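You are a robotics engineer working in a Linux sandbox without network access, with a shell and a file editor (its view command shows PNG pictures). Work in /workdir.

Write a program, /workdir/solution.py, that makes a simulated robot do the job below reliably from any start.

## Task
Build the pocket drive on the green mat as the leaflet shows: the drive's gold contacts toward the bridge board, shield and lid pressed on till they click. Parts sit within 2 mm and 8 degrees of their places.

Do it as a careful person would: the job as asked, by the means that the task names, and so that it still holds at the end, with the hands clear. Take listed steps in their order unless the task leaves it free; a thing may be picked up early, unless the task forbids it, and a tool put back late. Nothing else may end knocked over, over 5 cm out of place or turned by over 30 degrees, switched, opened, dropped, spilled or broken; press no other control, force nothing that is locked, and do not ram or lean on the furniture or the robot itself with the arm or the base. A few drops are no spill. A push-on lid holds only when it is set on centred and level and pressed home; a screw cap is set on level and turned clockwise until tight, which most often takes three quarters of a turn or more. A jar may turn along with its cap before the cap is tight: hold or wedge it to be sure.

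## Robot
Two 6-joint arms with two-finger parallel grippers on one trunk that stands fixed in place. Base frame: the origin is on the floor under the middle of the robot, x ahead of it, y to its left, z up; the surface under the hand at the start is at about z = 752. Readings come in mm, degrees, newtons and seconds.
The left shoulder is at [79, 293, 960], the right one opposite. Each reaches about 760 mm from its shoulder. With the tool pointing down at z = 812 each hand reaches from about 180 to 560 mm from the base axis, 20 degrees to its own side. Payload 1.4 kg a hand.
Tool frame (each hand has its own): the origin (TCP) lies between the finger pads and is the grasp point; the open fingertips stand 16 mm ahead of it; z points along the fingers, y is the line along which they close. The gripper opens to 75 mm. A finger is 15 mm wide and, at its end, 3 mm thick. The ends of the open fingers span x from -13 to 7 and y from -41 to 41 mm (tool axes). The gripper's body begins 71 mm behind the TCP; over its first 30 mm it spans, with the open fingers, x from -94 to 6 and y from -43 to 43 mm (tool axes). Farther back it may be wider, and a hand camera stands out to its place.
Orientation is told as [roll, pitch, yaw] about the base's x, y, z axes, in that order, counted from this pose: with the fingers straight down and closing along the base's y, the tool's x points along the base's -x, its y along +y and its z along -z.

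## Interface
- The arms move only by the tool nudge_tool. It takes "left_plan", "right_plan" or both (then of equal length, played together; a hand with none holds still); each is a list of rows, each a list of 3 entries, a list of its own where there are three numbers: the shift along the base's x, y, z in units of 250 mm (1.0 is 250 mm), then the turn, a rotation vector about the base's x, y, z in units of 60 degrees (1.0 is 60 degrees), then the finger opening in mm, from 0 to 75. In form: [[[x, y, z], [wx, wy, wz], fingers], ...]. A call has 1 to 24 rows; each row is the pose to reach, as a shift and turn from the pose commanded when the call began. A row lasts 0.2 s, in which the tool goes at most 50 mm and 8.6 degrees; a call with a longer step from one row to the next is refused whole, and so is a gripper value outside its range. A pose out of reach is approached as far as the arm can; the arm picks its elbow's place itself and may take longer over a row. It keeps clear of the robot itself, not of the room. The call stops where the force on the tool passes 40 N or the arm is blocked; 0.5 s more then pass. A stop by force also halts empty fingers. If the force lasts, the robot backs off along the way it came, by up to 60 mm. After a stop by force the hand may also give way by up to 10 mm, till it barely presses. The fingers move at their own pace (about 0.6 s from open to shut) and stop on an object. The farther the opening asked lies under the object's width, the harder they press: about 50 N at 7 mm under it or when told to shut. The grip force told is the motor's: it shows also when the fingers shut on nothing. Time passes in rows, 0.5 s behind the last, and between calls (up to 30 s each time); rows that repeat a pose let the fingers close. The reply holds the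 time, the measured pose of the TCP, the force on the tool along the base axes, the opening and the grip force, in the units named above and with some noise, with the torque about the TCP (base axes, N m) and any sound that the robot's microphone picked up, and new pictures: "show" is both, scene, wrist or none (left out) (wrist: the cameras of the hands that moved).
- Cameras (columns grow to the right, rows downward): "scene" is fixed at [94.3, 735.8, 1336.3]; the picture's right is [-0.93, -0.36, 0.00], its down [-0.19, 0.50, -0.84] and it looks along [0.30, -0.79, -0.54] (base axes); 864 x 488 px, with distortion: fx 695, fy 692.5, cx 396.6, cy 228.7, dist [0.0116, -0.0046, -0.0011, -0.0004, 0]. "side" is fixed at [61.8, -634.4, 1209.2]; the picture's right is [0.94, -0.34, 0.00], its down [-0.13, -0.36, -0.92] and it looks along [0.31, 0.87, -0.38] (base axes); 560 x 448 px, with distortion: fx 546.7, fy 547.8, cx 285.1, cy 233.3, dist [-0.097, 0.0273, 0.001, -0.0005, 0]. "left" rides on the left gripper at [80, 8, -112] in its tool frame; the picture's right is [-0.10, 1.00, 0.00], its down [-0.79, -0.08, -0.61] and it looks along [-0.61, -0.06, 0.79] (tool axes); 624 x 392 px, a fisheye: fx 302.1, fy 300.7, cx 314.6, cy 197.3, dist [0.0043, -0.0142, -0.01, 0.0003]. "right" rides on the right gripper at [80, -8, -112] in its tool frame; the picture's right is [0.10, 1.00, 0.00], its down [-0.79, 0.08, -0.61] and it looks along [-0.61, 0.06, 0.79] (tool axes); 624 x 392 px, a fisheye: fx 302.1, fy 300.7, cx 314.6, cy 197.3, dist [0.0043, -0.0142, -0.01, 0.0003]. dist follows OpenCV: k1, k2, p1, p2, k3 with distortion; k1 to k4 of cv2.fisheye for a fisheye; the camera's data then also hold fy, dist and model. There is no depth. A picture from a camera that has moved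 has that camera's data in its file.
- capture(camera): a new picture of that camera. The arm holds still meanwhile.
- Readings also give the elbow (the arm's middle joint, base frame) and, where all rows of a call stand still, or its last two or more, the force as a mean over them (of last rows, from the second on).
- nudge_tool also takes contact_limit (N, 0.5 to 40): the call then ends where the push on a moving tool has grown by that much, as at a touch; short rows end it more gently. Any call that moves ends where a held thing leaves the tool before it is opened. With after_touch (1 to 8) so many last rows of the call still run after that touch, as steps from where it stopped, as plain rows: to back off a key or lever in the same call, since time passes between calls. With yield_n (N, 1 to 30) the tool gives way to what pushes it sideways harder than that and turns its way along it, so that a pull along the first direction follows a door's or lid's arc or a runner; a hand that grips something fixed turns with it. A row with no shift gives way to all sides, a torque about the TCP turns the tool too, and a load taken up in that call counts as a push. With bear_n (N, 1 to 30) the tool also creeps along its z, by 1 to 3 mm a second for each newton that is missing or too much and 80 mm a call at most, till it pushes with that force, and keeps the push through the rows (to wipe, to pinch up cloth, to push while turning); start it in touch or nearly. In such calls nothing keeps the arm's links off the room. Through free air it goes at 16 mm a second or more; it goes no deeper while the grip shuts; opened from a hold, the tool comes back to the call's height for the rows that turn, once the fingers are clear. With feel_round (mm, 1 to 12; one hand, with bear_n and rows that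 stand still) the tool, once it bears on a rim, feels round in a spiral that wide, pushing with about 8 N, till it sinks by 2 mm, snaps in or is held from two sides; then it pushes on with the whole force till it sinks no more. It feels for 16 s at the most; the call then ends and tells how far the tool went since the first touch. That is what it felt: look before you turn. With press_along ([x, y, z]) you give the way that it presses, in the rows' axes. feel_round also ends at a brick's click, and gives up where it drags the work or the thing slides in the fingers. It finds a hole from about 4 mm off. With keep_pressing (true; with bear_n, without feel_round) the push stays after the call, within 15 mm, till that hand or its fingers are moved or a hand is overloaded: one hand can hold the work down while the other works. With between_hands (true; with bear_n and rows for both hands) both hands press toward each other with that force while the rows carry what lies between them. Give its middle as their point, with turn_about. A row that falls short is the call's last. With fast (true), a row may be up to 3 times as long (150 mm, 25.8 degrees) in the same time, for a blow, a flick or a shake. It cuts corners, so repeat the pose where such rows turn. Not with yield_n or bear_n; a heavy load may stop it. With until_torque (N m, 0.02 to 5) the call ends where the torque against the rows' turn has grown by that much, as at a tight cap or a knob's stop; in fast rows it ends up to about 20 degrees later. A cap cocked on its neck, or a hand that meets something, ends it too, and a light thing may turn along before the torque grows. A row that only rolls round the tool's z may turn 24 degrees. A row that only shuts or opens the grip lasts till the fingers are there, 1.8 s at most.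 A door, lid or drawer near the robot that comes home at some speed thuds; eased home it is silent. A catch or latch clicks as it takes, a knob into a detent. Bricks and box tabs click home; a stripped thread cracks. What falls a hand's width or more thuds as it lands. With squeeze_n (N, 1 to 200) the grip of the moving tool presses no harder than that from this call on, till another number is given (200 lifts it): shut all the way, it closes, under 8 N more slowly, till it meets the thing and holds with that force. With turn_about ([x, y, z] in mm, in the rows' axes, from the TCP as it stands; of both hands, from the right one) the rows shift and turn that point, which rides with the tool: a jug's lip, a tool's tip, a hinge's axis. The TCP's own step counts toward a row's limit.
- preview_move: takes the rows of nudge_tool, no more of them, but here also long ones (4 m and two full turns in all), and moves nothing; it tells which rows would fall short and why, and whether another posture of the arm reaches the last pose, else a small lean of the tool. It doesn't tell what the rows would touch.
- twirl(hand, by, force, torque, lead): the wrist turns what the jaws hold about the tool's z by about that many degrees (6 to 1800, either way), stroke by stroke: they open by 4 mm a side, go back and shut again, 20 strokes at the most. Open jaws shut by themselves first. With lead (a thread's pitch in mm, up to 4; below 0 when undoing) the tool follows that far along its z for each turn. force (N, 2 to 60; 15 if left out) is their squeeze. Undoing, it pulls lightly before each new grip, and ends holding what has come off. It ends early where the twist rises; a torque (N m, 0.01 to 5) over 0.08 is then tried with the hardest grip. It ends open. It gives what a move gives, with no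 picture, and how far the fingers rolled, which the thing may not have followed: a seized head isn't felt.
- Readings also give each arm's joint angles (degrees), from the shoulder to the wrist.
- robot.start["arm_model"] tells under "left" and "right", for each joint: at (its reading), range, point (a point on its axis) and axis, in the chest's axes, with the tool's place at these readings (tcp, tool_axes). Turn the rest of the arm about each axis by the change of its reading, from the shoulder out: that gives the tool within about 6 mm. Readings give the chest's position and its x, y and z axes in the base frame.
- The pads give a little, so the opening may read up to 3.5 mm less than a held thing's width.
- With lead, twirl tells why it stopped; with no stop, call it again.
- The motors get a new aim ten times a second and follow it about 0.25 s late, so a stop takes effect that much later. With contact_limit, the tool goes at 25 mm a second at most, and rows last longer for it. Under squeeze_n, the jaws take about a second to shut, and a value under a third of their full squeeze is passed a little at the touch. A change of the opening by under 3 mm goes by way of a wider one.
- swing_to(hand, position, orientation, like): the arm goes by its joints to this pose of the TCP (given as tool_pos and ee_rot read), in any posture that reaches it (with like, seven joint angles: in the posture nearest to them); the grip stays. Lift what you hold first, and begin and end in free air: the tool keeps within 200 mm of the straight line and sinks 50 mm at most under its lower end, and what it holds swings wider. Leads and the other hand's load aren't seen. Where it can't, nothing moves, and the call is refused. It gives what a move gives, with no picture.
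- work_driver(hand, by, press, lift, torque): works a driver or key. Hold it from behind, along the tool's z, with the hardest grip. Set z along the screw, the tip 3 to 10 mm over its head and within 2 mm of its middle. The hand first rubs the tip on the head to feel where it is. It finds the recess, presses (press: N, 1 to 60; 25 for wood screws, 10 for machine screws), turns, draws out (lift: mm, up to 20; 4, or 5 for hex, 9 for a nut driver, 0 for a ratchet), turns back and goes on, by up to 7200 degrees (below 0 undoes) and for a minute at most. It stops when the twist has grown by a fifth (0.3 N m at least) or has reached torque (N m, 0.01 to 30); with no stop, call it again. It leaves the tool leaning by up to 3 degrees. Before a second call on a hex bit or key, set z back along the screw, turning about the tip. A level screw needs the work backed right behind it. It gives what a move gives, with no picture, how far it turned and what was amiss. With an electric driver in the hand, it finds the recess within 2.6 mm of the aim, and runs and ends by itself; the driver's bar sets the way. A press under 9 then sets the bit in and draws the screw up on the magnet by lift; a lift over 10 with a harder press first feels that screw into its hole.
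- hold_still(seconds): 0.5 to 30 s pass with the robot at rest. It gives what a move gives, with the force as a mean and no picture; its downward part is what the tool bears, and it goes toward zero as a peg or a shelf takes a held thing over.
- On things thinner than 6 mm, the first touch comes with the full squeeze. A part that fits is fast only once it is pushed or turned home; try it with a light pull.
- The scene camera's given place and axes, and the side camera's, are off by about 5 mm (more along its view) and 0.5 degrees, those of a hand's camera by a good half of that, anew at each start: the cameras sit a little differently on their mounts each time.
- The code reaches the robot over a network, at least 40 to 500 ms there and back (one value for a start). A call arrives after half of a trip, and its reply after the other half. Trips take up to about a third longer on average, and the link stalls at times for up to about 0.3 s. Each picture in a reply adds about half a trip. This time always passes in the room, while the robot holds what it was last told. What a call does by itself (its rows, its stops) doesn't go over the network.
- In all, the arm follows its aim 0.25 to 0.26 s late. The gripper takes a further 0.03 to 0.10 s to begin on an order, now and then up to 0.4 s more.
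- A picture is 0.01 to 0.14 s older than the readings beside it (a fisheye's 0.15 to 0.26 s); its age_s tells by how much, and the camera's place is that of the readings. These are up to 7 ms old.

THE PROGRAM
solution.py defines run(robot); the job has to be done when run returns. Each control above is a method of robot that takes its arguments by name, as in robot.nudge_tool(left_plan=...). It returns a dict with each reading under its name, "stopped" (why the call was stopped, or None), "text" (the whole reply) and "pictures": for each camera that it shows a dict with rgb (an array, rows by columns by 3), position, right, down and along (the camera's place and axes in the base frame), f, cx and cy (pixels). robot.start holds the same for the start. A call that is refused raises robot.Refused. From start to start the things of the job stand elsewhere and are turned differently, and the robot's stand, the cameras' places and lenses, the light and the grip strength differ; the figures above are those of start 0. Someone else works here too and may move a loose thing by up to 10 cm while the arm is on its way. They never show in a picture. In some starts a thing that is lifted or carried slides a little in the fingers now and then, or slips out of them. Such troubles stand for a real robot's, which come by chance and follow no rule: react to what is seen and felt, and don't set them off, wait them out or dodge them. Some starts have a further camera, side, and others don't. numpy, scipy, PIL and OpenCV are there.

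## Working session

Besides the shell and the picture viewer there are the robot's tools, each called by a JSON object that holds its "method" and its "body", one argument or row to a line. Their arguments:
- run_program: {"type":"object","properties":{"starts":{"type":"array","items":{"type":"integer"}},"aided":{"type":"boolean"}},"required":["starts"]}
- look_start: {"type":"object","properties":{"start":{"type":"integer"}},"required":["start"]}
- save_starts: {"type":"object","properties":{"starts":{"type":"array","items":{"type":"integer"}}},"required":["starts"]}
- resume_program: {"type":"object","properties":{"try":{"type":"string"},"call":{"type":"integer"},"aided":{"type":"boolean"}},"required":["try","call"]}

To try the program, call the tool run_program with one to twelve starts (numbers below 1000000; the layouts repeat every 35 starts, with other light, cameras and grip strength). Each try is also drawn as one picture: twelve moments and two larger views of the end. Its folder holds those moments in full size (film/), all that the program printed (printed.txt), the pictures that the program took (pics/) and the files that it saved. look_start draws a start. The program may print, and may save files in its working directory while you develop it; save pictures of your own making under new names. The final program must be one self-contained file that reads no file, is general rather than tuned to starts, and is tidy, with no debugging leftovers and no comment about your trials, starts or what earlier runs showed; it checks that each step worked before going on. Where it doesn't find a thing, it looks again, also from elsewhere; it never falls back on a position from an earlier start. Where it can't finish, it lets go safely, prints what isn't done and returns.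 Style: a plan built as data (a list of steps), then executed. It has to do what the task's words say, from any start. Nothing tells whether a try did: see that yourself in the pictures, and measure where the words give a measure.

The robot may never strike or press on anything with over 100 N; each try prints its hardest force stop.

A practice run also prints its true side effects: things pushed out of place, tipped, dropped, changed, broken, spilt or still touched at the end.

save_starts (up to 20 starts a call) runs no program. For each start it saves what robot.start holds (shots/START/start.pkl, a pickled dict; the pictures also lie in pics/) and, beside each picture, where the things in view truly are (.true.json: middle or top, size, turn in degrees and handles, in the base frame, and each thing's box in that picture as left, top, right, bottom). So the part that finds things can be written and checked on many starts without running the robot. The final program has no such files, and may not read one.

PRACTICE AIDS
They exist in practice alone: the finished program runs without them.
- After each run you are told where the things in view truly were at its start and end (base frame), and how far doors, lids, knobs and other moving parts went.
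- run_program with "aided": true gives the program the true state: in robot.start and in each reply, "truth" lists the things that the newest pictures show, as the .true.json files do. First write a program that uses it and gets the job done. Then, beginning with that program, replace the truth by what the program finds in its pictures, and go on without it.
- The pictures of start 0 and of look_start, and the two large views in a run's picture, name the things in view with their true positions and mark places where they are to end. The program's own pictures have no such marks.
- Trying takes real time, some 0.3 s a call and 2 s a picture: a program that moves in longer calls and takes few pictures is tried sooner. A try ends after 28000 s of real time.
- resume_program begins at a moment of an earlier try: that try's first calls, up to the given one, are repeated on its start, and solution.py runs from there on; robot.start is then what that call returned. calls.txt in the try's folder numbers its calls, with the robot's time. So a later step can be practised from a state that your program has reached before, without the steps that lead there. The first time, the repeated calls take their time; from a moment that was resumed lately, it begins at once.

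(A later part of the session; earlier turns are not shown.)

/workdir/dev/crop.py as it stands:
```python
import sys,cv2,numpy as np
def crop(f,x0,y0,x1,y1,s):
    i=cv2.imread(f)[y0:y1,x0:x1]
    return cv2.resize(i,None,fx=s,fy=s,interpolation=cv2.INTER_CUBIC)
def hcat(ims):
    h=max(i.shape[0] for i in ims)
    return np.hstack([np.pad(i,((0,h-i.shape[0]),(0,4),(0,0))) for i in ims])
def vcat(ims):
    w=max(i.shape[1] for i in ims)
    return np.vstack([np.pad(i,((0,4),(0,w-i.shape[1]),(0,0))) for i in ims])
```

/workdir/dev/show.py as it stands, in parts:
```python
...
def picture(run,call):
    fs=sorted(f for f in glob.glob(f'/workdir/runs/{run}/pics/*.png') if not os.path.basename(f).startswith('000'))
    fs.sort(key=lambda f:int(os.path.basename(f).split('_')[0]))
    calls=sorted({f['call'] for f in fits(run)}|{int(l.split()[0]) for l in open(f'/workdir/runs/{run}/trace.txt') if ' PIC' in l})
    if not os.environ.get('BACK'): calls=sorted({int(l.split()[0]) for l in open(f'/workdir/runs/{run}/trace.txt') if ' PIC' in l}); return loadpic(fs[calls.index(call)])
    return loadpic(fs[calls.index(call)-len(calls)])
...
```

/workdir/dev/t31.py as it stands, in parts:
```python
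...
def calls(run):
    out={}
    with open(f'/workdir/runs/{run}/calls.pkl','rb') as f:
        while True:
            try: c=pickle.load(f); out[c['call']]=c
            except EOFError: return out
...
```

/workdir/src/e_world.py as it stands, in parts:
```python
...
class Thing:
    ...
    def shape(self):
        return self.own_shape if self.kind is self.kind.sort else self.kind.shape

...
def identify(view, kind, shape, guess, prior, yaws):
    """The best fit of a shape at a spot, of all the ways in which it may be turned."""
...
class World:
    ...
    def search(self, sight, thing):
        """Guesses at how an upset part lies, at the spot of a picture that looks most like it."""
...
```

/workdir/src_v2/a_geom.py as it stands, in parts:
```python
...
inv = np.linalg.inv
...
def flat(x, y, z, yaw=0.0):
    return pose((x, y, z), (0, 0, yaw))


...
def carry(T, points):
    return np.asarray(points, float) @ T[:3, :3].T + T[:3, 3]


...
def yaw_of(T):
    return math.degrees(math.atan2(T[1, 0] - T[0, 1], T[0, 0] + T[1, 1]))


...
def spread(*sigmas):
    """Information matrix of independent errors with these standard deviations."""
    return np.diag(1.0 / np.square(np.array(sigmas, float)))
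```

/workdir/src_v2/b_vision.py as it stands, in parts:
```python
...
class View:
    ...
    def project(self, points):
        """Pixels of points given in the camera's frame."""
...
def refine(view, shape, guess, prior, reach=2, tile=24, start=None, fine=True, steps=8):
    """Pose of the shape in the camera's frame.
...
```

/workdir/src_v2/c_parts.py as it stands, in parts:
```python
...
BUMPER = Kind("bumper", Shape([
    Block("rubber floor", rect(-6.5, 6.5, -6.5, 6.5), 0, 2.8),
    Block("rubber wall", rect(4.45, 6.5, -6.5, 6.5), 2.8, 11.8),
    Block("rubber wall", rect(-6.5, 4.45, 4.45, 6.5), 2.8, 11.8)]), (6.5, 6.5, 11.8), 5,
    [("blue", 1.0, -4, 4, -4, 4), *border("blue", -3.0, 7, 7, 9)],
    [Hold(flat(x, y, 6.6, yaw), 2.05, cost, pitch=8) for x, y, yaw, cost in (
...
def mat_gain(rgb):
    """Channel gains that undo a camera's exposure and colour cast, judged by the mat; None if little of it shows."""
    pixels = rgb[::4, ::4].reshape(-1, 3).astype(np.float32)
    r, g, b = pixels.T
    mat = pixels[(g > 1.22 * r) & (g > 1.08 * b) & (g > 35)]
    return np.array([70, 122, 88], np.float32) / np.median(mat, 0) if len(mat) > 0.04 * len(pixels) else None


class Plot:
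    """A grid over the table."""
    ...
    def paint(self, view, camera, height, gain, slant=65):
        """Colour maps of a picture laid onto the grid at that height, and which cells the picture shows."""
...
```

View /workdir/view/s1.png

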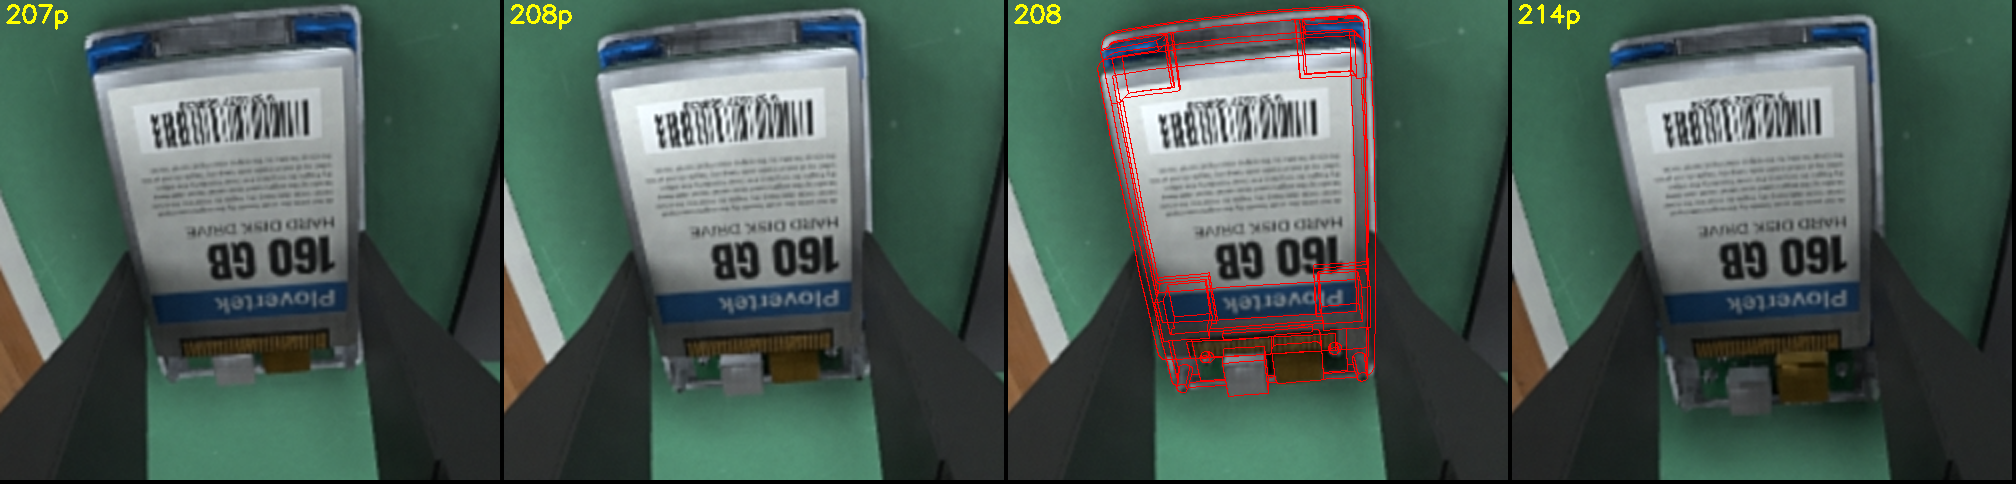

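```bash
cd /workdir/dev && cat > t61.py <<'E'
from t31 import *
run='021_start19'; C=calls(run); ims=[]
for n in (12,17,20,47):
    v=picture(run,n); cam=v.told
    p=v.project(carry(inv(cam),np.array([434,240,756.])))
    x,y=p.astype(int); im=np.pad(v.rgb,((60,60),(60,60),(0,0)))[max(y,0):y+120,max(x,0):x+120,::-1]
    if im.shape[:2]==(120,120): ims.append(cv2.resize(im,None,fx=3,fy=3,interpolation=cv2.INTER_CUBIC))
    plot=Plot(400,470,200,280,2.0); g=mat_gain(v.rgb); maps,_=plot.paint(v,cam,757,g,72); s,x,y,_=plot.search(maps,BUMPER,1)[0]
    for tile in (24,):
      f=identify(v,BUMPER,BUMPER.shape,inv(cam)@flat(x,y,752),spread(8,8,2,.7,.7,20),range(0,360,30)); W=cam@f.T
      print(n,round(s,2),W[:2,3].round(1),round(yaw_of(W)),round(f.misfit,2),[round(refine(v,BUMPER.shape,f.T,spread(2,2,2,.7,.7,5),tile=t).misfit,2) for t in (16,12,8)])
cv2.imwrite('/workdir/view/s1.png',np.hstack(ims))
E
python t61.py; cat lib.py | head -40
```

```text
12 0.22 [433.5 242.6] -104 0.53 [0.52, 0.48, 0.47]
17 0.17 [457.2 263.5] -12 0.67 [0.63, 0.78, 0.85]
20 0.17 [449.8 266.7] -34 0.71 [0.71, 0.59, 0.8]
47 0.04 [434.5 234.4] -95 0.63 [0.64, 0.64, 0.59]
import sys,os,glob,pickle,json,time
os.environ.setdefault('OPENBLAS_NUM_THREADS','1')
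for _f in sorted(glob.glob('/workdir/src/[a-z]_*.py')): exec(compile(open(_f).read(),_f,'exec'))
sys.path.insert(0,'/workdir/dev')
from crop import hcat,vcat
def loadpic(path):
    path=path[:-4] if path.endswith('.png') else path
    d=json.load(open(path+'.json')); d['rgb']=cv2.imread(path+'.png')[...,::-1]
    return View(d)
def overlay(view,items,s=5,pad=10,box=None,plain=False):
    px=np.vstack([view.project(carry(T,sh.points)) for sh,T in items])
    lo=np.maximum(px.min(0)-pad,0).astype(int); hi=np.minimum(px.max(0)+pad,(view.width,view.height)).astype(int)
    if box is not None: lo,hi=np.array(box[:2]),np.array(box[2:])
    im=cv2.resize(view.rgb[lo[1]:hi[1],lo[0]:hi[0],::-1],None,fx=s,fy=s,interpolation=cv2.INTER_CUBIC)
    if plain: return im
    for sh,T in items:
        c,o=sh.draw(view,T,np.r_[lo,hi-lo],s); l=sh.label[o][c]
        e=np.zeros(l.shape,bool); e[:-1]|=l[1:]!=l[:-1]; e[:,:-1]|=l[:,1:]!=l[:,:-1]
        im[e]=(0,0,255)
    return im
def rectify(view,T,x0,x1,y0,y1,z,s):
    X,Y=np.meshgrid(np.arange(x0,x1,1/s)+.5/s,np.arange(y1,y0,-1/s)-.5/s)
    px=view.project(carry(T,np.dstack([X,Y,np.full_like(X,z)]))).astype(np.float32)
    return cv2.remap(view.rgb[...,::-1],px[...,0],px[...,1],cv2.INTER_CUBIC)
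np.set_printoptions(suppress=True,precision=2,linewidth=170)
```

View /workdir/view/s1.png

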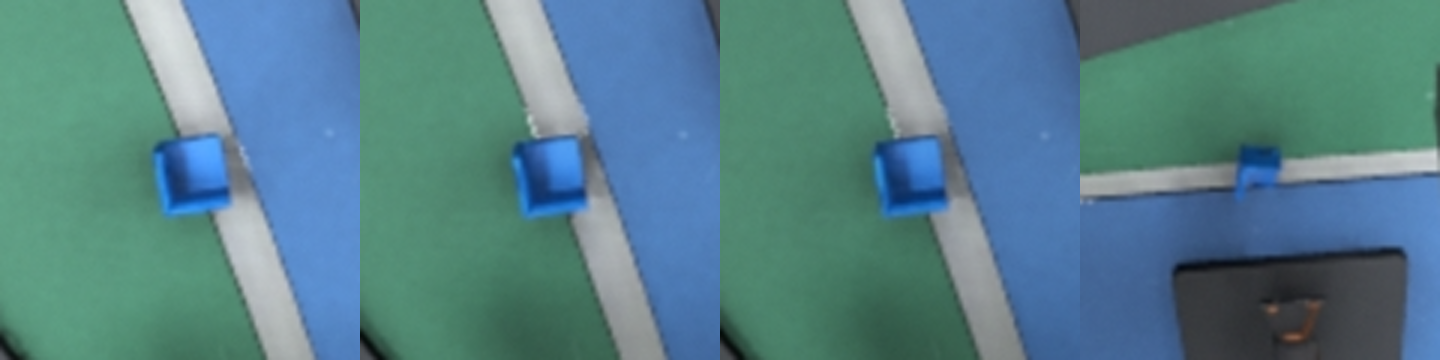

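```bash
cd /workdir && wc -l src/*.py && cat src/a_geom.py src/a_trace.py
```

```text
    70 src/a_geom.py
    55 src/a_trace.py
   315 src/b_vision.py
   249 src/c_parts.py
   269 src/d_arm.py
   520 src/e_world.py
   264 src/f_plan.py
   613 src/g_job.py
  2355 total
"""Builds the pocket drive: bridge board, shield, four bumpers, drive and lid go onto the lower case half."""
import copy
import dataclasses
import functools
import itertools
import math
import re
from dataclasses import dataclass

import cv2
import numpy as np
from scipy.linalg import block_diag
from scipy.spatial.transform import Rotation

cv2.setNumThreads(1)

# ---------------------------------------------------------------- poses (4 x 4, mm and degrees)

inv = np.linalg.inv
norm = np.linalg.norm


def rot(vector):
    return Rotation.from_rotvec(np.radians(vector)).as_matrix()


def pose(shift=(0, 0, 0), turn=(0, 0, 0)):
    T = np.eye(4)
    T[:3, :3] = turn if np.ndim(turn) == 2 else rot(turn)
    T[:3, 3] = shift
    return T


def flat(x, y, z, yaw=0.0):
    return pose((x, y, z), (0, 0, yaw))


def from_six(six):
    return pose(six[:3], six[3:])


def to_six(T):
    return np.r_[T[:3, 3], Rotation.from_matrix(T[:3, :3]).as_rotvec(degrees=True)]


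def carry(T, points):
    return np.asarray(points, float) @ T[:3, :3].T + T[:3, 3]


def moved(T, shift):
    return pose(T[:3, 3] + shift, T[:3, :3])


def yaw_of(T):
    return math.degrees(math.atan2(T[1, 0] - T[0, 1], T[0, 0] + T[1, 1]))


def tilt_of(T):
    return math.degrees(math.acos(min(1.0, max(-1.0, T[2, 2]))))


def wrap(angle, period=360.0):
    return (angle + period / 2) % period - period / 2


def spread(*sigmas):
    """Information matrix of independent errors with these standard deviations."""
    return np.diag(1.0 / np.square(np.array(sigmas, float)))




TRACE = {"clock": 0.0, "calls": 0, "fits": 0, "truth": []}


def trace(*items):
    def short(item):
        if isinstance(item, np.ndarray):
            return np.array2string(item, precision=2, suppress_small=True, max_line_width=200)
        if isinstance(item, (list, tuple)):
            return "(" + " ".join(map(short, item)) + ")"
        return f"{item:.2f}" if isinstance(item, (float, np.floating)) else str(item)
    with open("trace.txt", "a") as f:
        f.write(f"{TRACE['calls']} " + " ".join(map(short, items)) + "\n")


def trace_call(arm, aim, reply):
    TRACE["calls"] += 1
    if reply.get("truth"):
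        TRACE["truth"] = reply["truth"]
    odd = [line for line in reply["text"].split("\n") if not line.startswith(("left", "right", "clock", "chest", "force stops")) or "reach" in line]
    trace("  .", arm.name[0], reply["clock"], np.r_[arm.hand[:3, 3], yaw_of(arm.hand)].round(1),
          "miss", (arm.read[:3, 3] - aim[:3, 3]).round(1), "F", arm.force, "w", arm.width, reply[arm.name + "_grip_force"],
          "q", np.delete(reply[arm.name + "_joint angles"], 2).round().astype(int), "PIC" * bool(reply["pictures"]), reply["stopped"] or "", *odd)
    import pickle
    with open("calls.pkl", "ab") as f:
        pickle.dump(dict(call=TRACE["calls"], arm=arm.name, aim=aim, read=arm.read, hand=arm.hand, errors=arm.errors,
                         reply={k: v for k, v in reply.items() if k not in ("pictures", "text")}), f)


def trace_truth(*words):
    case = next((t for t in TRACE["truth"] if t["name"] == "lower case half"), None)
    out = []
    for t in TRACE["truth"]:
        if any(w in t["name"] for w in words) and abs(t["centre"][1]) < 330 and t["name"].split()[0] not in ("parts", "donor", "board", "burnt"):
            text = f"{t['centre'][0]:.0f},{t['centre'][1]:.0f} y{t['yaw']:.0f}"
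            if case and t is not case and math.dist(t["centre"][:2], case["centre"][:2]) < 62:
                xy = carry(inv(flat(*case["centre"], case["yaw"])), t["centre"])
                text = f"in {xy[0]:.1f},{xy[1]:.1f} y{wrap(t['yaw'] - case['yaw']):.0f}"
            out.append(f"{t['name'].split()[-1]} {text} t{t['tilt']} z{t['foot_top_z'][0] - 752:.0f}")
    if out:
        trace("    truth", " | ".join(out))


def trace_fit(sight, shape, fit, guess, tag):
    import pickle
    TRACE["fits"] += 1
    if fit is not None and not tag.startswith(("measure", "hunt")):
        trace(tag, to_six(inv(guess) @ fit.T), fit.misfit, fit.seen)
    with open("fits.pkl", "ab") as f:
        pickle.dump(dict(call=TRACE["calls"], tag=tag, arm=sight.arm.name, blocks=[tuple(vars(b).values()) for b in shape.blocks], guess=guess,
                         T=None if fit is None else fit.T, misfit=fit and fit.misfit, tips=sight.arm.tips, width=sight.arm.width,
                         gain=sight.gain, camera=sight.camera, in_hand=sight.arm.held and sight.arm.held.in_hand,
                         held=sight.arm.held and sight.arm.held.kind.name), f)
```

```bash
cd /workdir && cat src/b_vision.py
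```

```text
# ---------------------------------------------------------------- pictures and model fitting

SIDE_SHADE = 0.42


class View:
    """One picture with its lens and the camera pose that came with it."""

    def __init__(self, picture):
        self.rgb = np.ascontiguousarray(picture["rgb"][..., :3])
        self.height, self.width = self.rgb.shape[:2]
        self.focal = np.array([picture["f"], picture.get("fy", picture["f"])], float)
        self.centre = np.array([picture["cx"], picture["cy"]], float)
        self.dist = np.array(picture.get("dist", np.zeros(5)), float)
        self.fisheye = picture.get("model") == "fisheye"
        axes = np.column_stack([picture[k] for k in ("right", "down", "along")])
        self.hidden, self.smaller = None, {}
        self.told = pose(picture["position"], Rotation.from_matrix(axes).as_matrix())

    def shrunk(self, factor):
        if factor == 1:
            return self
        if factor not in self.smaller:
            small = self.smaller[factor] = copy.copy(self)
            small.width, small.height = self.width // factor, self.height // factor
            small.rgb = cv2.resize(self.rgb[:small.height * factor, :small.width * factor],
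                                   (small.width, small.height), interpolation=cv2.INTER_AREA)
            small.focal, small.centre = self.focal / factor, (self.centre + 0.5) / factor - 0.5
            if self.hidden is not None:
                small.hidden = cv2.resize(self.hidden.astype(np.float32), (small.width, small.height),
                                          interpolation=cv2.INTER_AREA) > 0.2
        return self.smaller[factor]

    def masked(self, hidden):
        """The same picture with these pixels left out of all fits."""
        other = copy.copy(self)
        other.hidden = hidden if self.hidden is None else hidden | self.hidden
        other.smaller = {}
        return other

    def _bend(self, angle):
        k, a2 = self.dist, angle * angle
        return 1 + a2 * (k[0] + a2 * (k[1] + a2 * (k[2] + a2 * k[3])))

    def _warp(self, xy):
        k1, k2, p1, p2, k3 = self.dist
        x, y = xy[..., 0], xy[..., 1]
        r2 = x * x + y * y
        gain = 1 + r2 * (k1 + r2 * (k2 + r2 * k3))
        return np.stack([x * gain + 2 * p1 * x * y + p2 * (r2 + 2 * x * x),
                         y * gain + 2 * p2 * x * y + p1 * (r2 + 2 * y * y)], -1)

    def project(self, points):
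        """Pixels of points given in the camera's frame."""
        xy, z = points[..., :2], points[..., 2]
        if self.fisheye:
            r = np.hypot(xy[..., 0], xy[..., 1]) + 1e-6
            angle = np.minimum(np.arctan2(r, z), 1.4)
            xy = xy * (angle * self._bend(angle) / r)[..., None]
        else:
            xy = self._warp(np.clip(xy / np.maximum(z, 1.0)[..., None], -1.2, 1.2))
        return xy * self.focal + self.centre

    def rays(self, pixels):
        bent = (np.asarray(pixels, float) - self.centre) / self.focal
        if self.fisheye:
            r = np.hypot(bent[..., 0], bent[..., 1]) + 1e-9
            angle = r
            for _ in range(4):
                angle = r / self._bend(angle)
            return np.concatenate([bent * (np.sin(angle) / r)[..., None], np.cos(angle)[..., None]], -1)
        xy = bent
        for _ in range(5):
            xy = xy + bent - self._warp(xy)
        return np.concatenate([xy, np.ones_like(xy[..., :1])], -1)

    def inside(self, pixels, border=2):
        u, v = pixels[..., 0], pixels[..., 1]
        ok = (u >= border) & (v >= border) & (u < self.width - border) & (v < self.height - border)
        if self.fisheye:
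            ok &= np.hypot(u - self.centre[0], v - self.centre[1]) < 0.48 * self.width
        return ok

    def on_plane(self, camera, pixels, height):
        """Where the rays of these pixels meet a level plane."""
        rays = self.rays(pixels) @ camera[:3, :3].T
        return camera[:3, 3] + rays * ((height - camera[2, 3]) / np.minimum(rays[..., 2:], -1e-3))


def rect(x0, x1, y0, y1, radius=0.0):
    x0, x1, y0, y1 = min(x0, x1), max(x0, x1), min(y0, y1), max(y0, y1)
    corners = [(x1 - radius, y1 - radius), (x0 + radius, y1 - radius),
               (x0 + radius, y0 + radius), (x1 - radius, y0 + radius)]
    steps = (0, 30, 60, 90) if radius else (0,)
    return np.array([(x + radius * math.cos(math.radians(90 * i + a)), y + radius * math.sin(math.radians(90 * i + a)))
                     for i, (x, y) in enumerate(corners) for a in steps])


def disc(x, y, radius):
    angles = np.radians(np.arange(15, 360, 30))
    return np.column_stack([x + radius * np.cos(angles), y + radius * np.sin(angles)])


@dataclass
class Block:
    """An upright prism; `top` tapers it, `hole` makes it a ring. The name's first word is its material."""
    name: str
    outline: np.ndarray
    z0: float
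    z1: float
    top: np.ndarray = None
    hole: np.ndarray = None

    def at(self, T):
        """The same block after a level move."""
        outline, top, hole = (None if ring is None else ring @ T[:2, :2].T + T[:2, 3]
                              for ring in (self.outline, self.top, self.hole))
        return Block(self.name, outline, self.z0 + T[2, 3], self.z1 + T[2, 3], top, hole)


class Shape:
    """Blocks cut into level slices, so that drawing from the bottom up hides what has to be hidden."""

    def __init__(self, blocks):
        self.blocks = blocks
        self.names = ["ground"]
        faces = []
        levels = sorted({round(z, 3) for b in blocks for z in (b.z0, b.z1)})
        for block in blocks:
            top = block.outline if block.top is None else block.top
            rings = [(block.outline, top)] + ([] if block.hole is None else [(block.hole[::-1],) * 2])
            cuts = [z for z in levels if block.z0 - 1e-3 <= z <= block.z1 + 1e-3]
            for low, high in zip(cuts, cuts[1:]):
                for foot, head in rings:
                    under, over = (self._ring(foot + (head - foot) * (z - block.z0) / (block.z1 - block.z0), z)
                                   for z in (low, high))
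                    for i in range(len(foot)):
                        quad = np.array([under[i - 1], under[i], over[i], over[i - 1]])
                        normal = np.cross(quad[1] - quad[0], quad[3] - quad[0])
                        side = round(math.atan2(normal[1], normal[0]) / (math.pi / 2)) % 4
                        faces.append(([quad], normal / norm(normal), high, f"{block.name.split()[0]} side {side}"))
            faces.append(([self._ring(head, block.z1) for _, head in rings], np.array([0, 0, 1.0]),
                          block.z1 + 0.002, f"{block.name} top"))
        self.names += sorted({f[3] for f in faces})
        self.label = np.array([self.names.index(f[3]) for f in faces] + [0])
        stuffs = sorted({name.split()[0] for name in self.names})
        self.shading = np.array([[(SIDE_SHADE if "side" in name else 1.0) * (name.split()[0] == stuff)
                                  for stuff in stuffs] for name in self.names], np.float32)
        self.normal = np.array([f[1] for f in faces])
        self.middle = np.array([f[0][0].mean(0) for f in faces])
        self.rank = np.array([f[2] for f in faces])
        self.span = np.array([(f[0][0][:, 2].min(), f[0][0][:, 2].max()) for f in faces])
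        points, self.loops, count = [], [], 0
        for face in faces:
            self.loops.append([])
            for loop in face[0]:
                points.append(self._dense(loop))
                self.loops[-1].append(slice(count, count + len(points[-1])))
                count += len(points[-1])
        self.points = np.vstack(points)

    @staticmethod
    def _ring(outline, z):
        return np.column_stack([outline, np.full(len(outline), z)])

    @staticmethod
    def _dense(loop):
        return np.vstack([np.linspace(a, b, int(norm(b - a) / 9) + 1, endpoint=False)
                          for a, b in zip(loop, np.roll(loop, -1, 0))])

    def draw(self, view, T, box, zoom):
        """Numbers of the faces in drawing order for each sample of the box, and that order."""
        eye = inv(T)[:3, 3] - self.middle
        front = np.flatnonzero((eye * self.normal).sum(1) > 0)
        order = front[np.lexsort((-norm(eye[front], axis=1), self.rank[front]))]
        pixels = (view.project(carry(T, self.points)) - box[:2] + 0.5) * zoom - 0.5
        fixed = np.round(pixels * 16).astype(np.int32)
        canvas = np.zeros((box[3] * zoom, box[2] * zoom), np.uint16)
        for number, face in enumerate(order, 1):
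            cv2.fillPoly(canvas, [fixed[s] for s in self.loops[face]], number, cv2.LINE_8, 4)
        return canvas, np.r_[-1, order]

    def cover(self, view, T, grow=0):
        canvas, _ = self.draw(view, T, np.array([0, 0, view.width, view.height]), 1)
        return cv2.dilate((canvas > 0).astype(np.uint8), np.ones((2 * grow + 1,) * 2, np.uint8)) > 0


@dataclass
class Fit:
    T: np.ndarray
    info: np.ndarray
    misfit: float = 1.0
    seen: float = 0.0
    colours: dict = None
    explained: float = 0.0


def compare(view, shape, T, blur, merge, tile, sharp):
    """Draws the shape with the face colours that suit the picture best, and gives the misfit and its slope."""
    pixels = view.project(carry(T, shape.points))
    share = view.inside(pixels).mean()
    pad = 3 + 2 * blur
    low = np.maximum(pixels.min(0) - pad, 0).astype(int)
    size = (np.minimum(pixels.max(0) + pad, (view.width, view.height)) - low).astype(int) + 1
    if share < 0.15 or size.min() < 6:
        return None
    tiles = np.maximum(np.round(size / tile), 1).astype(int)
    edge = -(-size // tiles)
    w, h = edge * tiles
    box = np.r_[low, w, h]
    zoom = 4 if w * h > 6000 or merge else 6
    canvas, order = shape.draw(view, T, box, zoom)
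    used, compact = np.unique(shape.label[order], return_inverse=True)
    cells = (np.arange(h * zoom)[:, None] // zoom * w + np.arange(w * zoom) // zoom) * len(used)
    cover = np.bincount((cells + compact[canvas]).ravel(), minlength=w * h * len(used))
    cover = cover.reshape(h, w, -1).astype(np.float32) / zoom ** 2
    if len(used) < 2:
        return None
    shading = shape.shading[used]
    shading = shading[:, shading.any(0)]
    if merge:
        cover, shading = cover @ shading, np.eye(shading.shape[1], dtype=np.float32)
    cover = cv2.GaussianBlur(cover, (0, 0), math.hypot(blur, sharp))

    u, v = np.meshgrid(np.arange(w) + low[0], np.arange(h) + low[1])
    valid = view.inside(np.dstack([u, v]))
    u, v = np.minimum(u, view.width - 1), np.minimum(v, view.height - 1)
    if view.hidden is not None:
        valid &= ~view.hidden[v, u]
    mass = cv2.GaussianBlur(valid.astype(np.float32), (0, 0), blur)
    image = cv2.GaussianBlur(view.rgb[v, u] * valid[..., None].astype(np.float32), (0, 0), blur)
    image /= np.maximum(mass, 1e-3)[..., None]
    du, dv = (cv2.Sobel(cover, -1, i, 1 - i, ksize=1, scale=0.5) for i in (1, 0))
    near = np.einsum("ijk,ijk->ij", du, du) + np.einsum("ijk,ijk->ij", dv, dv) > (0.012 / (blur + 1)) ** 2
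    weight = near * valid * np.clip(2 * mass - 1, 0, 1)
    if weight.sum() < 40:
        return None

    # Each pixel moves with the point of the uppermost face around it.
    uppermost = cv2.dilate(canvas[zoom // 2::zoom, zoom // 2::zoom], np.ones((5, 5), np.uint8))
    face = order[uppermost][near]
    eye = inv(T)
    rays = view.rays(np.column_stack([u[near], v[near]])) @ eye[:3, :3].T
    slant = np.minimum((rays * shape.normal[face]).sum(1), -1e-4)
    z = eye[2, 3] + rays[:, 2] * ((shape.middle[face] - eye[:3, 3]) * shape.normal[face]).sum(1) / slant
    z = np.where(face < 0, shape.span.mean(), np.clip(z, *shape.span[face].T))
    points = eye[:3, 3] + rays * ((z - eye[2, 3]) / np.minimum(rays[:, 2], -1e-3))[:, None]
    seen_at = carry(T, points)
    origin = view.project(seen_at)
    shifts = np.stack([view.project(seen_at + 0.01 * T[:3, k]) - origin for k in range(3)], 1) * 100
    flow = np.zeros((h, w, 2, 6), np.float32)
    flow[near] = np.concatenate([shifts.transpose(0, 2, 1),
                                 np.radians(np.cross(points[:, None], shifts.transpose(0, 2, 1)))], -1)

    def split(a):
        a = a.reshape(tiles[1], edge[1], tiles[0], edge[0], -1).transpose(0, 2, 1, 3, 4)
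        return a.reshape(tiles.prod(), edge.prod(), -1)

    busy = split(weight).sum((1, 2)) > 3
    A, du, dv, image, flow, base = (split(a)[busy].astype(np.float32) for a in (cover, du, dv, image, flow, weight))
    weight = base
    ridge, slack = (np.eye(n, dtype=np.float32) for n in shading.shape)
    for _ in range(2):
        Aw = (A * weight).transpose(0, 2, 1)
        gram, pull = Aw @ A, Aw @ image
        mean = (image * weight).sum((0, 1)) / weight.sum()
        shaded = shading @ np.linalg.solve(shading.T @ gram.sum(0) @ shading + 0.1 * slack,
                                           shading.T @ pull.sum(0) + 0.1 * mean)
        overall = np.linalg.solve(gram.sum(0) + ridge, pull.sum(0) + shaded)
        colours = np.linalg.solve(gram + 3 * ridge, pull + 3 * overall)
        rest = image - A @ colours
        scatter = (rest * weight).reshape(-1, 3).T @ rest.reshape(-1, 3) / weight.sum()
        white = np.linalg.cholesky(inv(scatter + np.eye(3) * (1 + 0.03 * np.trace(scatter)))).astype(np.float32)
        weight = base / (1 + np.square(rest @ white).sum(-1, keepdims=True) / 8)
    colours, odd = colours @ white, rest @ white
    slope = -((du @ colours)[..., None] * flow[:, :, None, :6] + (dv @ colours)[..., None] * flow[:, :, None, 6:])
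    slope = slope.reshape(len(A), -1, 18)
    slope -= A @ np.linalg.solve(gram + 3 * ridge, Aw @ slope)
    slope = slope.reshape(-1, 6)
    scaled = slope * np.repeat(weight.ravel(), 3)[:, None] / (12 * (blur ** 2 + sharp ** 2))
    plain = image - (image * base).sum(1, keepdims=True) / base.sum(1, keepdims=True)
    fit = Fit(T, (scaled.T @ slope).astype(float),
              misfit=float(np.sqrt((rest ** 2 * base).sum() / (plain ** 2 * base).sum())),
              seen=float(share * base.sum() / near.sum()),
              colours={} if merge else {shape.names[k]: (c, float(n)) for k, c, n in zip(used, overall, (A * base).sum((0, 1)))},
              explained=float(((plain ** 2 - rest ** 2) * base).sum()))
    return fit, (scaled.T @ odd.ravel()).astype(float)


def refine(view, shape, guess, prior, reach=2, tile=24, start=None, fine=True, steps=8):
    """Pose of the shape in the camera's frame.

    `prior` tells how firmly the guess holds, in the shape's axes; `reach` is how many pixels it may be off.
    """
    T, fit = guess if start is None else start, None
    stages = [(k, 1.0, True) for k in (8, 4, 2, 1) if 2 * k <= reach] + [(1, 0.6, False)] * fine
    for factor, blur, merge in stages:
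        small = view.shrunk(factor)
        for _ in range(steps):
            result = compare(small, shape, T, blur, merge, 2 * tile if merge else tile, 0.4 + 0.5 / factor)
            if result is None:
                if factor == 1:
                    return None
                break
            fit, pull = result
            step = np.linalg.solve(fit.info + prior, pull - prior @ to_six(inv(guess) @ T))
            change = np.abs(small.project(carry(T @ from_six(step), shape.points[::7]))
                            - small.project(carry(T, shape.points[::7]))).max()
            T = T @ from_six(step * min(1.0, 2.5 / max(change, 1e-6)))
            if change < (0.3 if merge else 0.1):
                break
    fit.T = T
    return fit
```

```bash
cd /workdir && cat src/c_parts.py
```

```text
# ---------------------------------------------------------------- the parts (origin: middle of the foot, +x: board end)

TABLE = 752.0
ON_REST = TABLE + 14.0
FLOOR = 2.3
POCKETS = [flat(24.0, 23.0, FLOOR, 0), flat(-46.0, 23.0, FLOOR, 90),
           flat(-46.0, -23.0, FLOOR, 180), flat(24.0, -23.0, FLOOR, 270)]


def decal(name, outline, height):
    return Block(name, outline, height + 0.01, height + 0.01)


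def case_blocks():
    outline = rect(-55, 55, -32, 32, 3.2)
    blocks = [Block("grey floor", outline, 0, FLOOR),
              Block("grey rim", outline, FLOOR, 5.9, hole=rect(-53.2, 53.2, -30.2, 30.2, 1.4))]
    for s in (1, -1):
        fences = [rect(x0, x1, s * 15.0, s * 15.8) for x0, x1 in ((-53.2, -38.0), (16.0, 32.0))]
        fences += [rect(x, x + 0.8, s * 15.8, s * 30.2) for x in (-38.8, 16.0, 31.2)]
        blocks += [Block("grey fence", fence, FLOOR, 4.2) for fence in fences]
        blocks += [Block("grey boss", disc(42.35, s * 19.5, 2.7), FLOOR, 4.2),
                   Block("grey pin", disc(42.35, s * 19.5, 1.25), 4.2, 8.3),
                   Block("grey post", disc(50.7, s * 27.7, 2.15), FLOOR, 11.5, top=disc(50.7, s * 27.7, 1.5))]
    return blocks


def finger_blocks(opening, body=False):
    """Both fingers in the hand's frame: origin between their ends, z up along them, x away from the camera."""
    levels = [(1.3, -5.3, 4.8, 0, 2.3), (2.3, -5.9, 6.7, 0, 2.7), (26.5, -4.8, 26.9, 0.6, 7.5), (59.3, -5.1, 49, 2.1, 20.7)]
    levels += [(88, -6, 70, 0, 36)] * body
    blocks = []
    for s in (1, -1):
        cuts = [np.array([(back, inner / 2 + min(outer, 3)), (front, outer), (front, inner), (back, inner / 2)])
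                for _, front, back, inner, outer in levels]
        cuts = [((cut + (0, opening / 2)) * (1, s))[::s] for cut in cuts]
        blocks += [Block("finger", cuts[i], levels[i][0], levels[i + 1][0], top=cuts[i + 1])
                   for i in range(len(cuts) - 1)]
    return blocks + [Block("finger body", rect(-8, 110, -75, 75), 85, 88)] * body


@dataclass
class Hold:
    """A hand pose in a part's frame and the width between the fingers there.

    Only a `firm` hold serves for fitting. The hand may lean by `pitch`, and its fingertips may then sink by `sink`.
    """
    pose: np.ndarray
    width: float
    cost: float = 0.0
    firm: bool = True
    pitch: float = 40.0
    sink: float = 0.0


@dataclass(eq=False)
class Kind:
    """A sort of part, or one of the wrong ways in which such a part may lie (`sort` is that part, `up` its top side).

    `half` is half its length and width, and its height. `marks` are the (colour, weight, x0, x1, y0, y1) that give it
    away from above, at height `face`. `misfit` is the most that a fit of its shape may leave unexplained.
    """
    name: str
    shape: Shape
    half: tuple
    face: float
    marks: list
    holds: list
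    misfit: float = 0.48
    period: int = 360
    sort: "Kind" = None
    up: tuple = (0, 0, 1)

    def __post_init__(self):
        self.sort = self.sort or self

    @property
    def big(self):
        return self.half[0] > 30

    @property
    def radius(self):
        return math.hypot(*self.half[:2])


def border(colour, weight, x, y, gap=3, width=4):
    """Marks on a frame round a part."""
    return [(colour, weight / 4, *box) for s in (1, -1) for box in (
        (-x, x, s * (y + gap), s * (y + gap + width)), (s * (x + gap), s * (x + gap + width), -y, y))]


def across(height, width):
    return [Hold(flat(0, 0, height, yaw), width) for yaw in (0, 180)]


def loose_holds(half, toward):
    """Holds across a small part, off its middle toward the walls that the fingers have to meet."""
    x, y = 3.5 * np.asarray(toward[:2])
    return [Hold(flat(x * (yaw % 180 == 0), y * (yaw % 180 != 0), half[2] / 2 - 1, yaw), 2 * half[yaw % 180 == 0],
                 cost=2.0, firm=False, sink=max(0.0, half[2] / 2 - 3.5)) for yaw in (0, 90, 180, 270)]


def lying(kind, blocks, turn, toward=(0, 0, 0)):
    """The part made of these blocks, tipped over by a rotation of quarter turns."""
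    R = rot(turn).round()
    boxes = [np.sort(np.array([(*b.outline.min(0), b.z0), (*b.outline.max(0), b.z1)]) @ R.T, 0) for b in blocks]
    low, high = np.min(boxes, (0, 1)), np.max(boxes, (0, 1))
    boxes = np.array(boxes) - (*(low + high)[:2] / 2, low[2])
    shape = Shape([Block(b.name, rect(*box[:, 0], *box[:, 1]), *box[:, 2]) for b, box in zip(blocks, boxes)])
    half = tuple((high - low) / (2, 2, 1))
    return Kind(kind.name, shape, half, kind.face, kind.marks, loose_holds(half, R @ toward), kind.misfit,
                sort=kind, up=tuple(R[:, 2]))


CASE = Kind("case", Shape(case_blocks()), (55, 32, 12), 5,
            [("pale", 1.0, -52, 52, -29, 29), *border("pale", -1.0, 55, 32), ("blue", -1.0, -52, 52, -29, 29)],
            across(1.5, 64) + [Hold(flat(x, 0, 2.9, yaw), 1.8, cost=12.0) for x in (54.1, -54.1) for yaw in (90, 270)])
BOARD = Kind("bridge board", Shape([
    Block("green plate", rect(-9, 9, -23, 23), 0, 2.0),
    Block("steel socket", rect(-2.45, 10.25, -13.9, -1.75), 2.0, 8.9),
    Block("black chip", rect(-5.8, 5.5, 2.7, 13.6), 2.0, 4.0),
    Block("cream strip", rect(-9.15, -7.05, -13.1, 12.95), 2.0, 3.4),
    decal("hole left", disc(0, 19.5, 1.95), 2.0), decal("hole right", disc(0, -19.5, 1.95), 2.0)]), (10, 23, 8.9), 4,
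    [("green", 0.2, -8, 8, 16, 22), ("green", 0.2, -8, 8, -22, -17), ("pale", 0.4, 0, 8, -12, -4),
     ("dark", 0.2, -3, 3, 5, 11), ("pale", 0.2, -9, -7, -12, 12), *border("pale", -2.0, 10, 23, 5)],
    [Hold(flat(3.9, -7.8, 4.8 if yaw % 180 else 5.4, yaw), 12.7 if yaw % 180 else 12.15) for yaw in (0, 90, 180, 270)])
SHIELD = Kind("chip shield", Shape([Block("brass can", rect(-7.1, 7.1, -7.1, 7.1, 1.4), 0, 6.4)]), (7.1, 7.1, 6.4), 5,
              [("warm", 1.0, -5, 5, -5, 5), *border("warm", -3.0, 7, 7, 6)],
              [Hold(flat(0, 0, 2.6, yaw), 14.2) for yaw in (0, 90, 180, 270)], misfit=0.56, period=90)
BUMPER = Kind("bumper", Shape([
    Block("rubber floor", rect(-6.5, 6.5, -6.5, 6.5), 0, 2.8),
    Block("rubber wall", rect(4.45, 6.5, -6.5, 6.5), 2.8, 11.8),
    Block("rubber wall", rect(-6.5, 4.45, 4.45, 6.5), 2.8, 11.8)]), (6.5, 6.5, 11.8), 5,
    [("blue", 1.0, -4, 4, -4, 4), *border("blue", -3.0, 7, 7, 9)],
    [Hold(flat(x, y, 6.6, yaw), 2.05, cost, pitch=8) for x, y, yaw, cost in (
        (5.5, -3.8, 270, 0.0), (-3.8, 5.5, 180, 0.0), (5.5, -7.8, 90, 1.2), (-7.8, 5.5, 0, 1.2))]
    + loose_holds((6.5, 6.5, 11.8), (1, 1)), misfit=0.56)
DRIVE = Kind("drive", Shape([
    Block("steel body", rect(-39, 39, -26.85, 26.85, 1.6), 0, 7.9),
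    decal("paper label", rect(-35.4, 17.9, -24, 24), 7.9), decal("blue band", rect(17.9, 27.1, -24, 24), 7.9),
    decal("gold contacts", rect(33.8, 38.9, -18.75, 18.75), 7.9)]), (39, 27, 7.9), 7.9,
    [("pale", 0.5, -33, 15, -22, 22), ("blue", 0.5, 20, 25, -22, 22), ("warm", 0.25, 35, 38, -17, 17),
     ("blue", -1.0, -33, 15, -22, 22), *border("pale", -0.3, 39, 27)],
    across(2.8, 53.7))
LID = Kind("lid", Shape([
    Block("dark shell", rect(-55, 55, -31.8, 31.8, 2.8), 0, 11.8, top=rect(-54.7, 54.7, -31.5, 31.5, 2.8)),
    decal("orange stripe", rect(41.75, 50.85, -28, 28), 11.8)]), (55, 32, 11.8), 11.8,
    [("dark", 0.5, -52, 38, -29, 29), ("warm", 0.6, 44, 49, -26, 26), ("warm", -1.0, -52, 38, -29, 29),
     *border("dark", -0.2, 55, 32, 8)],
    across(4.0, 63.6))

ROUND_STRIPE = flat(92.6, 0, 0, 180)
INSIDE = Shape([decal("floor", rect(-50, 50, -27, 27), FLOOR)])
HOLLOW_CAN = [Block("brass roof", rect(-7.1, 7.1, -7.1, 7.1), 5.6, 6.4)] + [
    Block("brass wall", rect(-7.1, 7.1, 6.3, 7.1), 0, 5.6).at(flat(0, 0, 0, yaw)) for yaw in (0, 90, 180, 270)]

# The ways in which a part that fell may come to lie.
LIES = {CASE: [CASE], DRIVE: [DRIVE], LID: [LID],
        BOARD: [BOARD] + [lying(BOARD, BOARD.shape.blocks[:4], (0, angle, 0)) for angle in (90, 180)],
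        SHIELD: [SHIELD] + [lying(SHIELD, HOLLOW_CAN, (0, angle, 0)) for angle in (90, 180)],
        BUMPER: [BUMPER] + [lying(BUMPER, BUMPER.shape.blocks, turn, (1, 1, -1))
                            for turn in ((0, 90, 0), (-90, 0, 0), (0, -90, 0), (90, 0, 0), (0, 180, 0))]}

# Where each sort of part may sit in the case, and how far above its seat it first meets what guides it.
SEATS = {BOARD: [flat(42.35, 0, 4.2)], SHIELD: [flat(42.2, 8.15, 6.2, yaw) for yaw in (0, 90, 180, 270)],
         BUMPER: POCKETS, DRIVE: [flat(-11.0, 0, 5.1)], LID: [flat(0, 0, 5.9)]}
ENTRY = {BOARD: 4.4, SHIELD: 2.0, BUMPER: 1.9, DRIVE: 9.0, LID: 8.0}
COUNTS = {CASE: 1, LID: 1, DRIVE: 1, BOARD: 1, SHIELD: 1, BUMPER: 4}
# The black board on which the bridge board, shield and drive come: its place in the bridge board's frame, its half size.
TRAY = (flat(0, 20, TABLE - ON_REST), (52, 95, 4))
ON_TRAY = {DRIVE: flat(0, 70, 0), BOARD: flat(0, 0, 0), SHIELD: flat(0, -50, 0)}

TINTS = {"rubber": "blue", "blue": "blue", "brass": "warm", "orange": "warm", "green": "green", "dark": "plain",
         "steel": "plain"}
LOOKALIKES = {BUMPER: ("rubber", "blue"), SHIELD: ("brass", "gold", "orange")}


def colour_maps(rgb, gain):
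    """How far each pixel belongs to each colour, from 0 to 1. `gain` brings the mat to its usual colour."""
    r, g, b = np.moveaxis(rgb.astype(np.float32) * gain, -1, 0)
    burnt = np.clip((rgb.min(-1) - 190.0) / 40, 0, 1)

    def ramp(value, low, high):
        return np.clip((value - low) / (high - low), 0, 1)

    maps = {"green": ramp((g - np.maximum(r, b)) / (g + 8), 0.08, 0.18) * (1 - burnt),
            "blue": ramp((b - g) / (b + 8), 0.10, 0.20) * ramp((b - r) / (b + 8), 0.25, 0.4),
            "warm": ramp((r - b) / (r + 15), 0.28, 0.45) * ramp(r / (g + 1), 0.9, 1.0)}
    neutral = np.clip(1 - sum(maps.values()), 0, 1)
    light = ramp((r + g + b) / 3, 75, 110)
    return {**maps, "plain": neutral, "pale": neutral * light, "dark": neutral * (1 - light)}


def mat_gain(rgb):
    """Channel gains that undo a camera's exposure and colour cast, judged by the mat; None if little of it shows."""
    pixels = rgb[::4, ::4].reshape(-1, 3).astype(np.float32)
    r, g, b = pixels.T
    mat = pixels[(g > 1.22 * r) & (g > 1.08 * b) & (g > 35)]
    return np.array([70, 122, 88], np.float32) / np.median(mat, 0) if len(mat) > 0.04 * len(pixels) else None


class Plot:
    """A grid over the table."""

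    def __init__(self, x0, x1, y0, y1, step):
        self.step, self.corner = step, np.array([x0, y0], float)
        self.xy = np.dstack(np.meshgrid(np.arange(x0, x1, step), np.arange(y0, y1, step), indexing="ij")).astype(float)

    def paint(self, view, camera, height, gain, slant=65):
        """Colour maps of a picture laid onto the grid at that height, and which cells the picture shows."""
        points = np.dstack([self.xy, np.full(self.xy.shape[:2], height)])
        local = carry(inv(camera), points)
        pixels = view.project(local).astype(np.float32)
        shown = view.inside(pixels, 4) & (local[..., 2] > 0)
        shown &= camera[2, 3] - height > math.cos(math.radians(slant)) * norm(local, axis=-1)
        if view.hidden is not None:
            shown &= cv2.remap(view.hidden.astype(np.uint8), pixels, None, cv2.INTER_NEAREST) == 0
        maps = colour_maps(cv2.remap(view.rgb, pixels, None, cv2.INTER_LINEAR), gain)
        return {name: (values * shown).astype(np.float32) for name, values in maps.items()}, shown

    def search(self, maps, kind, count, alone=True):
        """The likeliest (score, x, y, yaw) of a kind of part; unless it lies `alone`, pale things may be next to it."""
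        margin = int(80 / self.step)
        padded = {name: np.pad(cv2.blur(values, (2, 2)) if kind.big else values, margin) for name, values in maps.items()}
        rows, columns = self.xy.shape[:2]
        best, best_yaw = np.full((rows, columns), -9.0, np.float32), np.zeros((rows, columns))
        spots = []
        for colour, weight, x0, x1, y0, y1 in kind.marks:
            if not alone and kind is not CASE and colour == "pale" and weight < 0:
                continue
            pitch = 13 if kind.big else 4
            xs, ys = (np.linspace(a, b, int(abs(b - a) / pitch + 1.6)) if abs(b - a) > 0.4 * pitch else [(a + b) / 2]
                      for a, b in ((x0, x1), (y0, y1)))
            spots += [(colour, weight / (len(xs) * len(ys)), x, y) for x in xs for y in ys]
        for yaw in np.arange(0, {CASE: 180, BUMPER: 1, SHIELD: 1}.get(kind, 360), 7.5 if kind.big else 15):
            score = np.zeros((rows, columns), np.float32)
            cells = np.round(carry(flat(0, 0, 0, yaw), [(x, y, 0) for _, _, x, y in spots]) / self.step).astype(int)
            for (colour, weight, _, _), (i, j, _) in zip(spots, cells + margin):
                score += np.float32(weight) * padded[colour][i:i + rows, j:j + columns]
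            best_yaw[score > best] = yaw
            best = np.maximum(best, score)
        found, best = [], cv2.GaussianBlur(best, (0, 0), 0.6 if kind.big else 1.0)
        for _ in range(count):
            cell = np.unravel_index(best.argmax(), best.shape)
            found.append((float(best[cell]), *self.xy[cell], best_yaw[cell]))
            best[norm(self.xy - self.xy[cell], axis=-1) < max(14, 0.6 * kind.radius)] = -9
        return found
```

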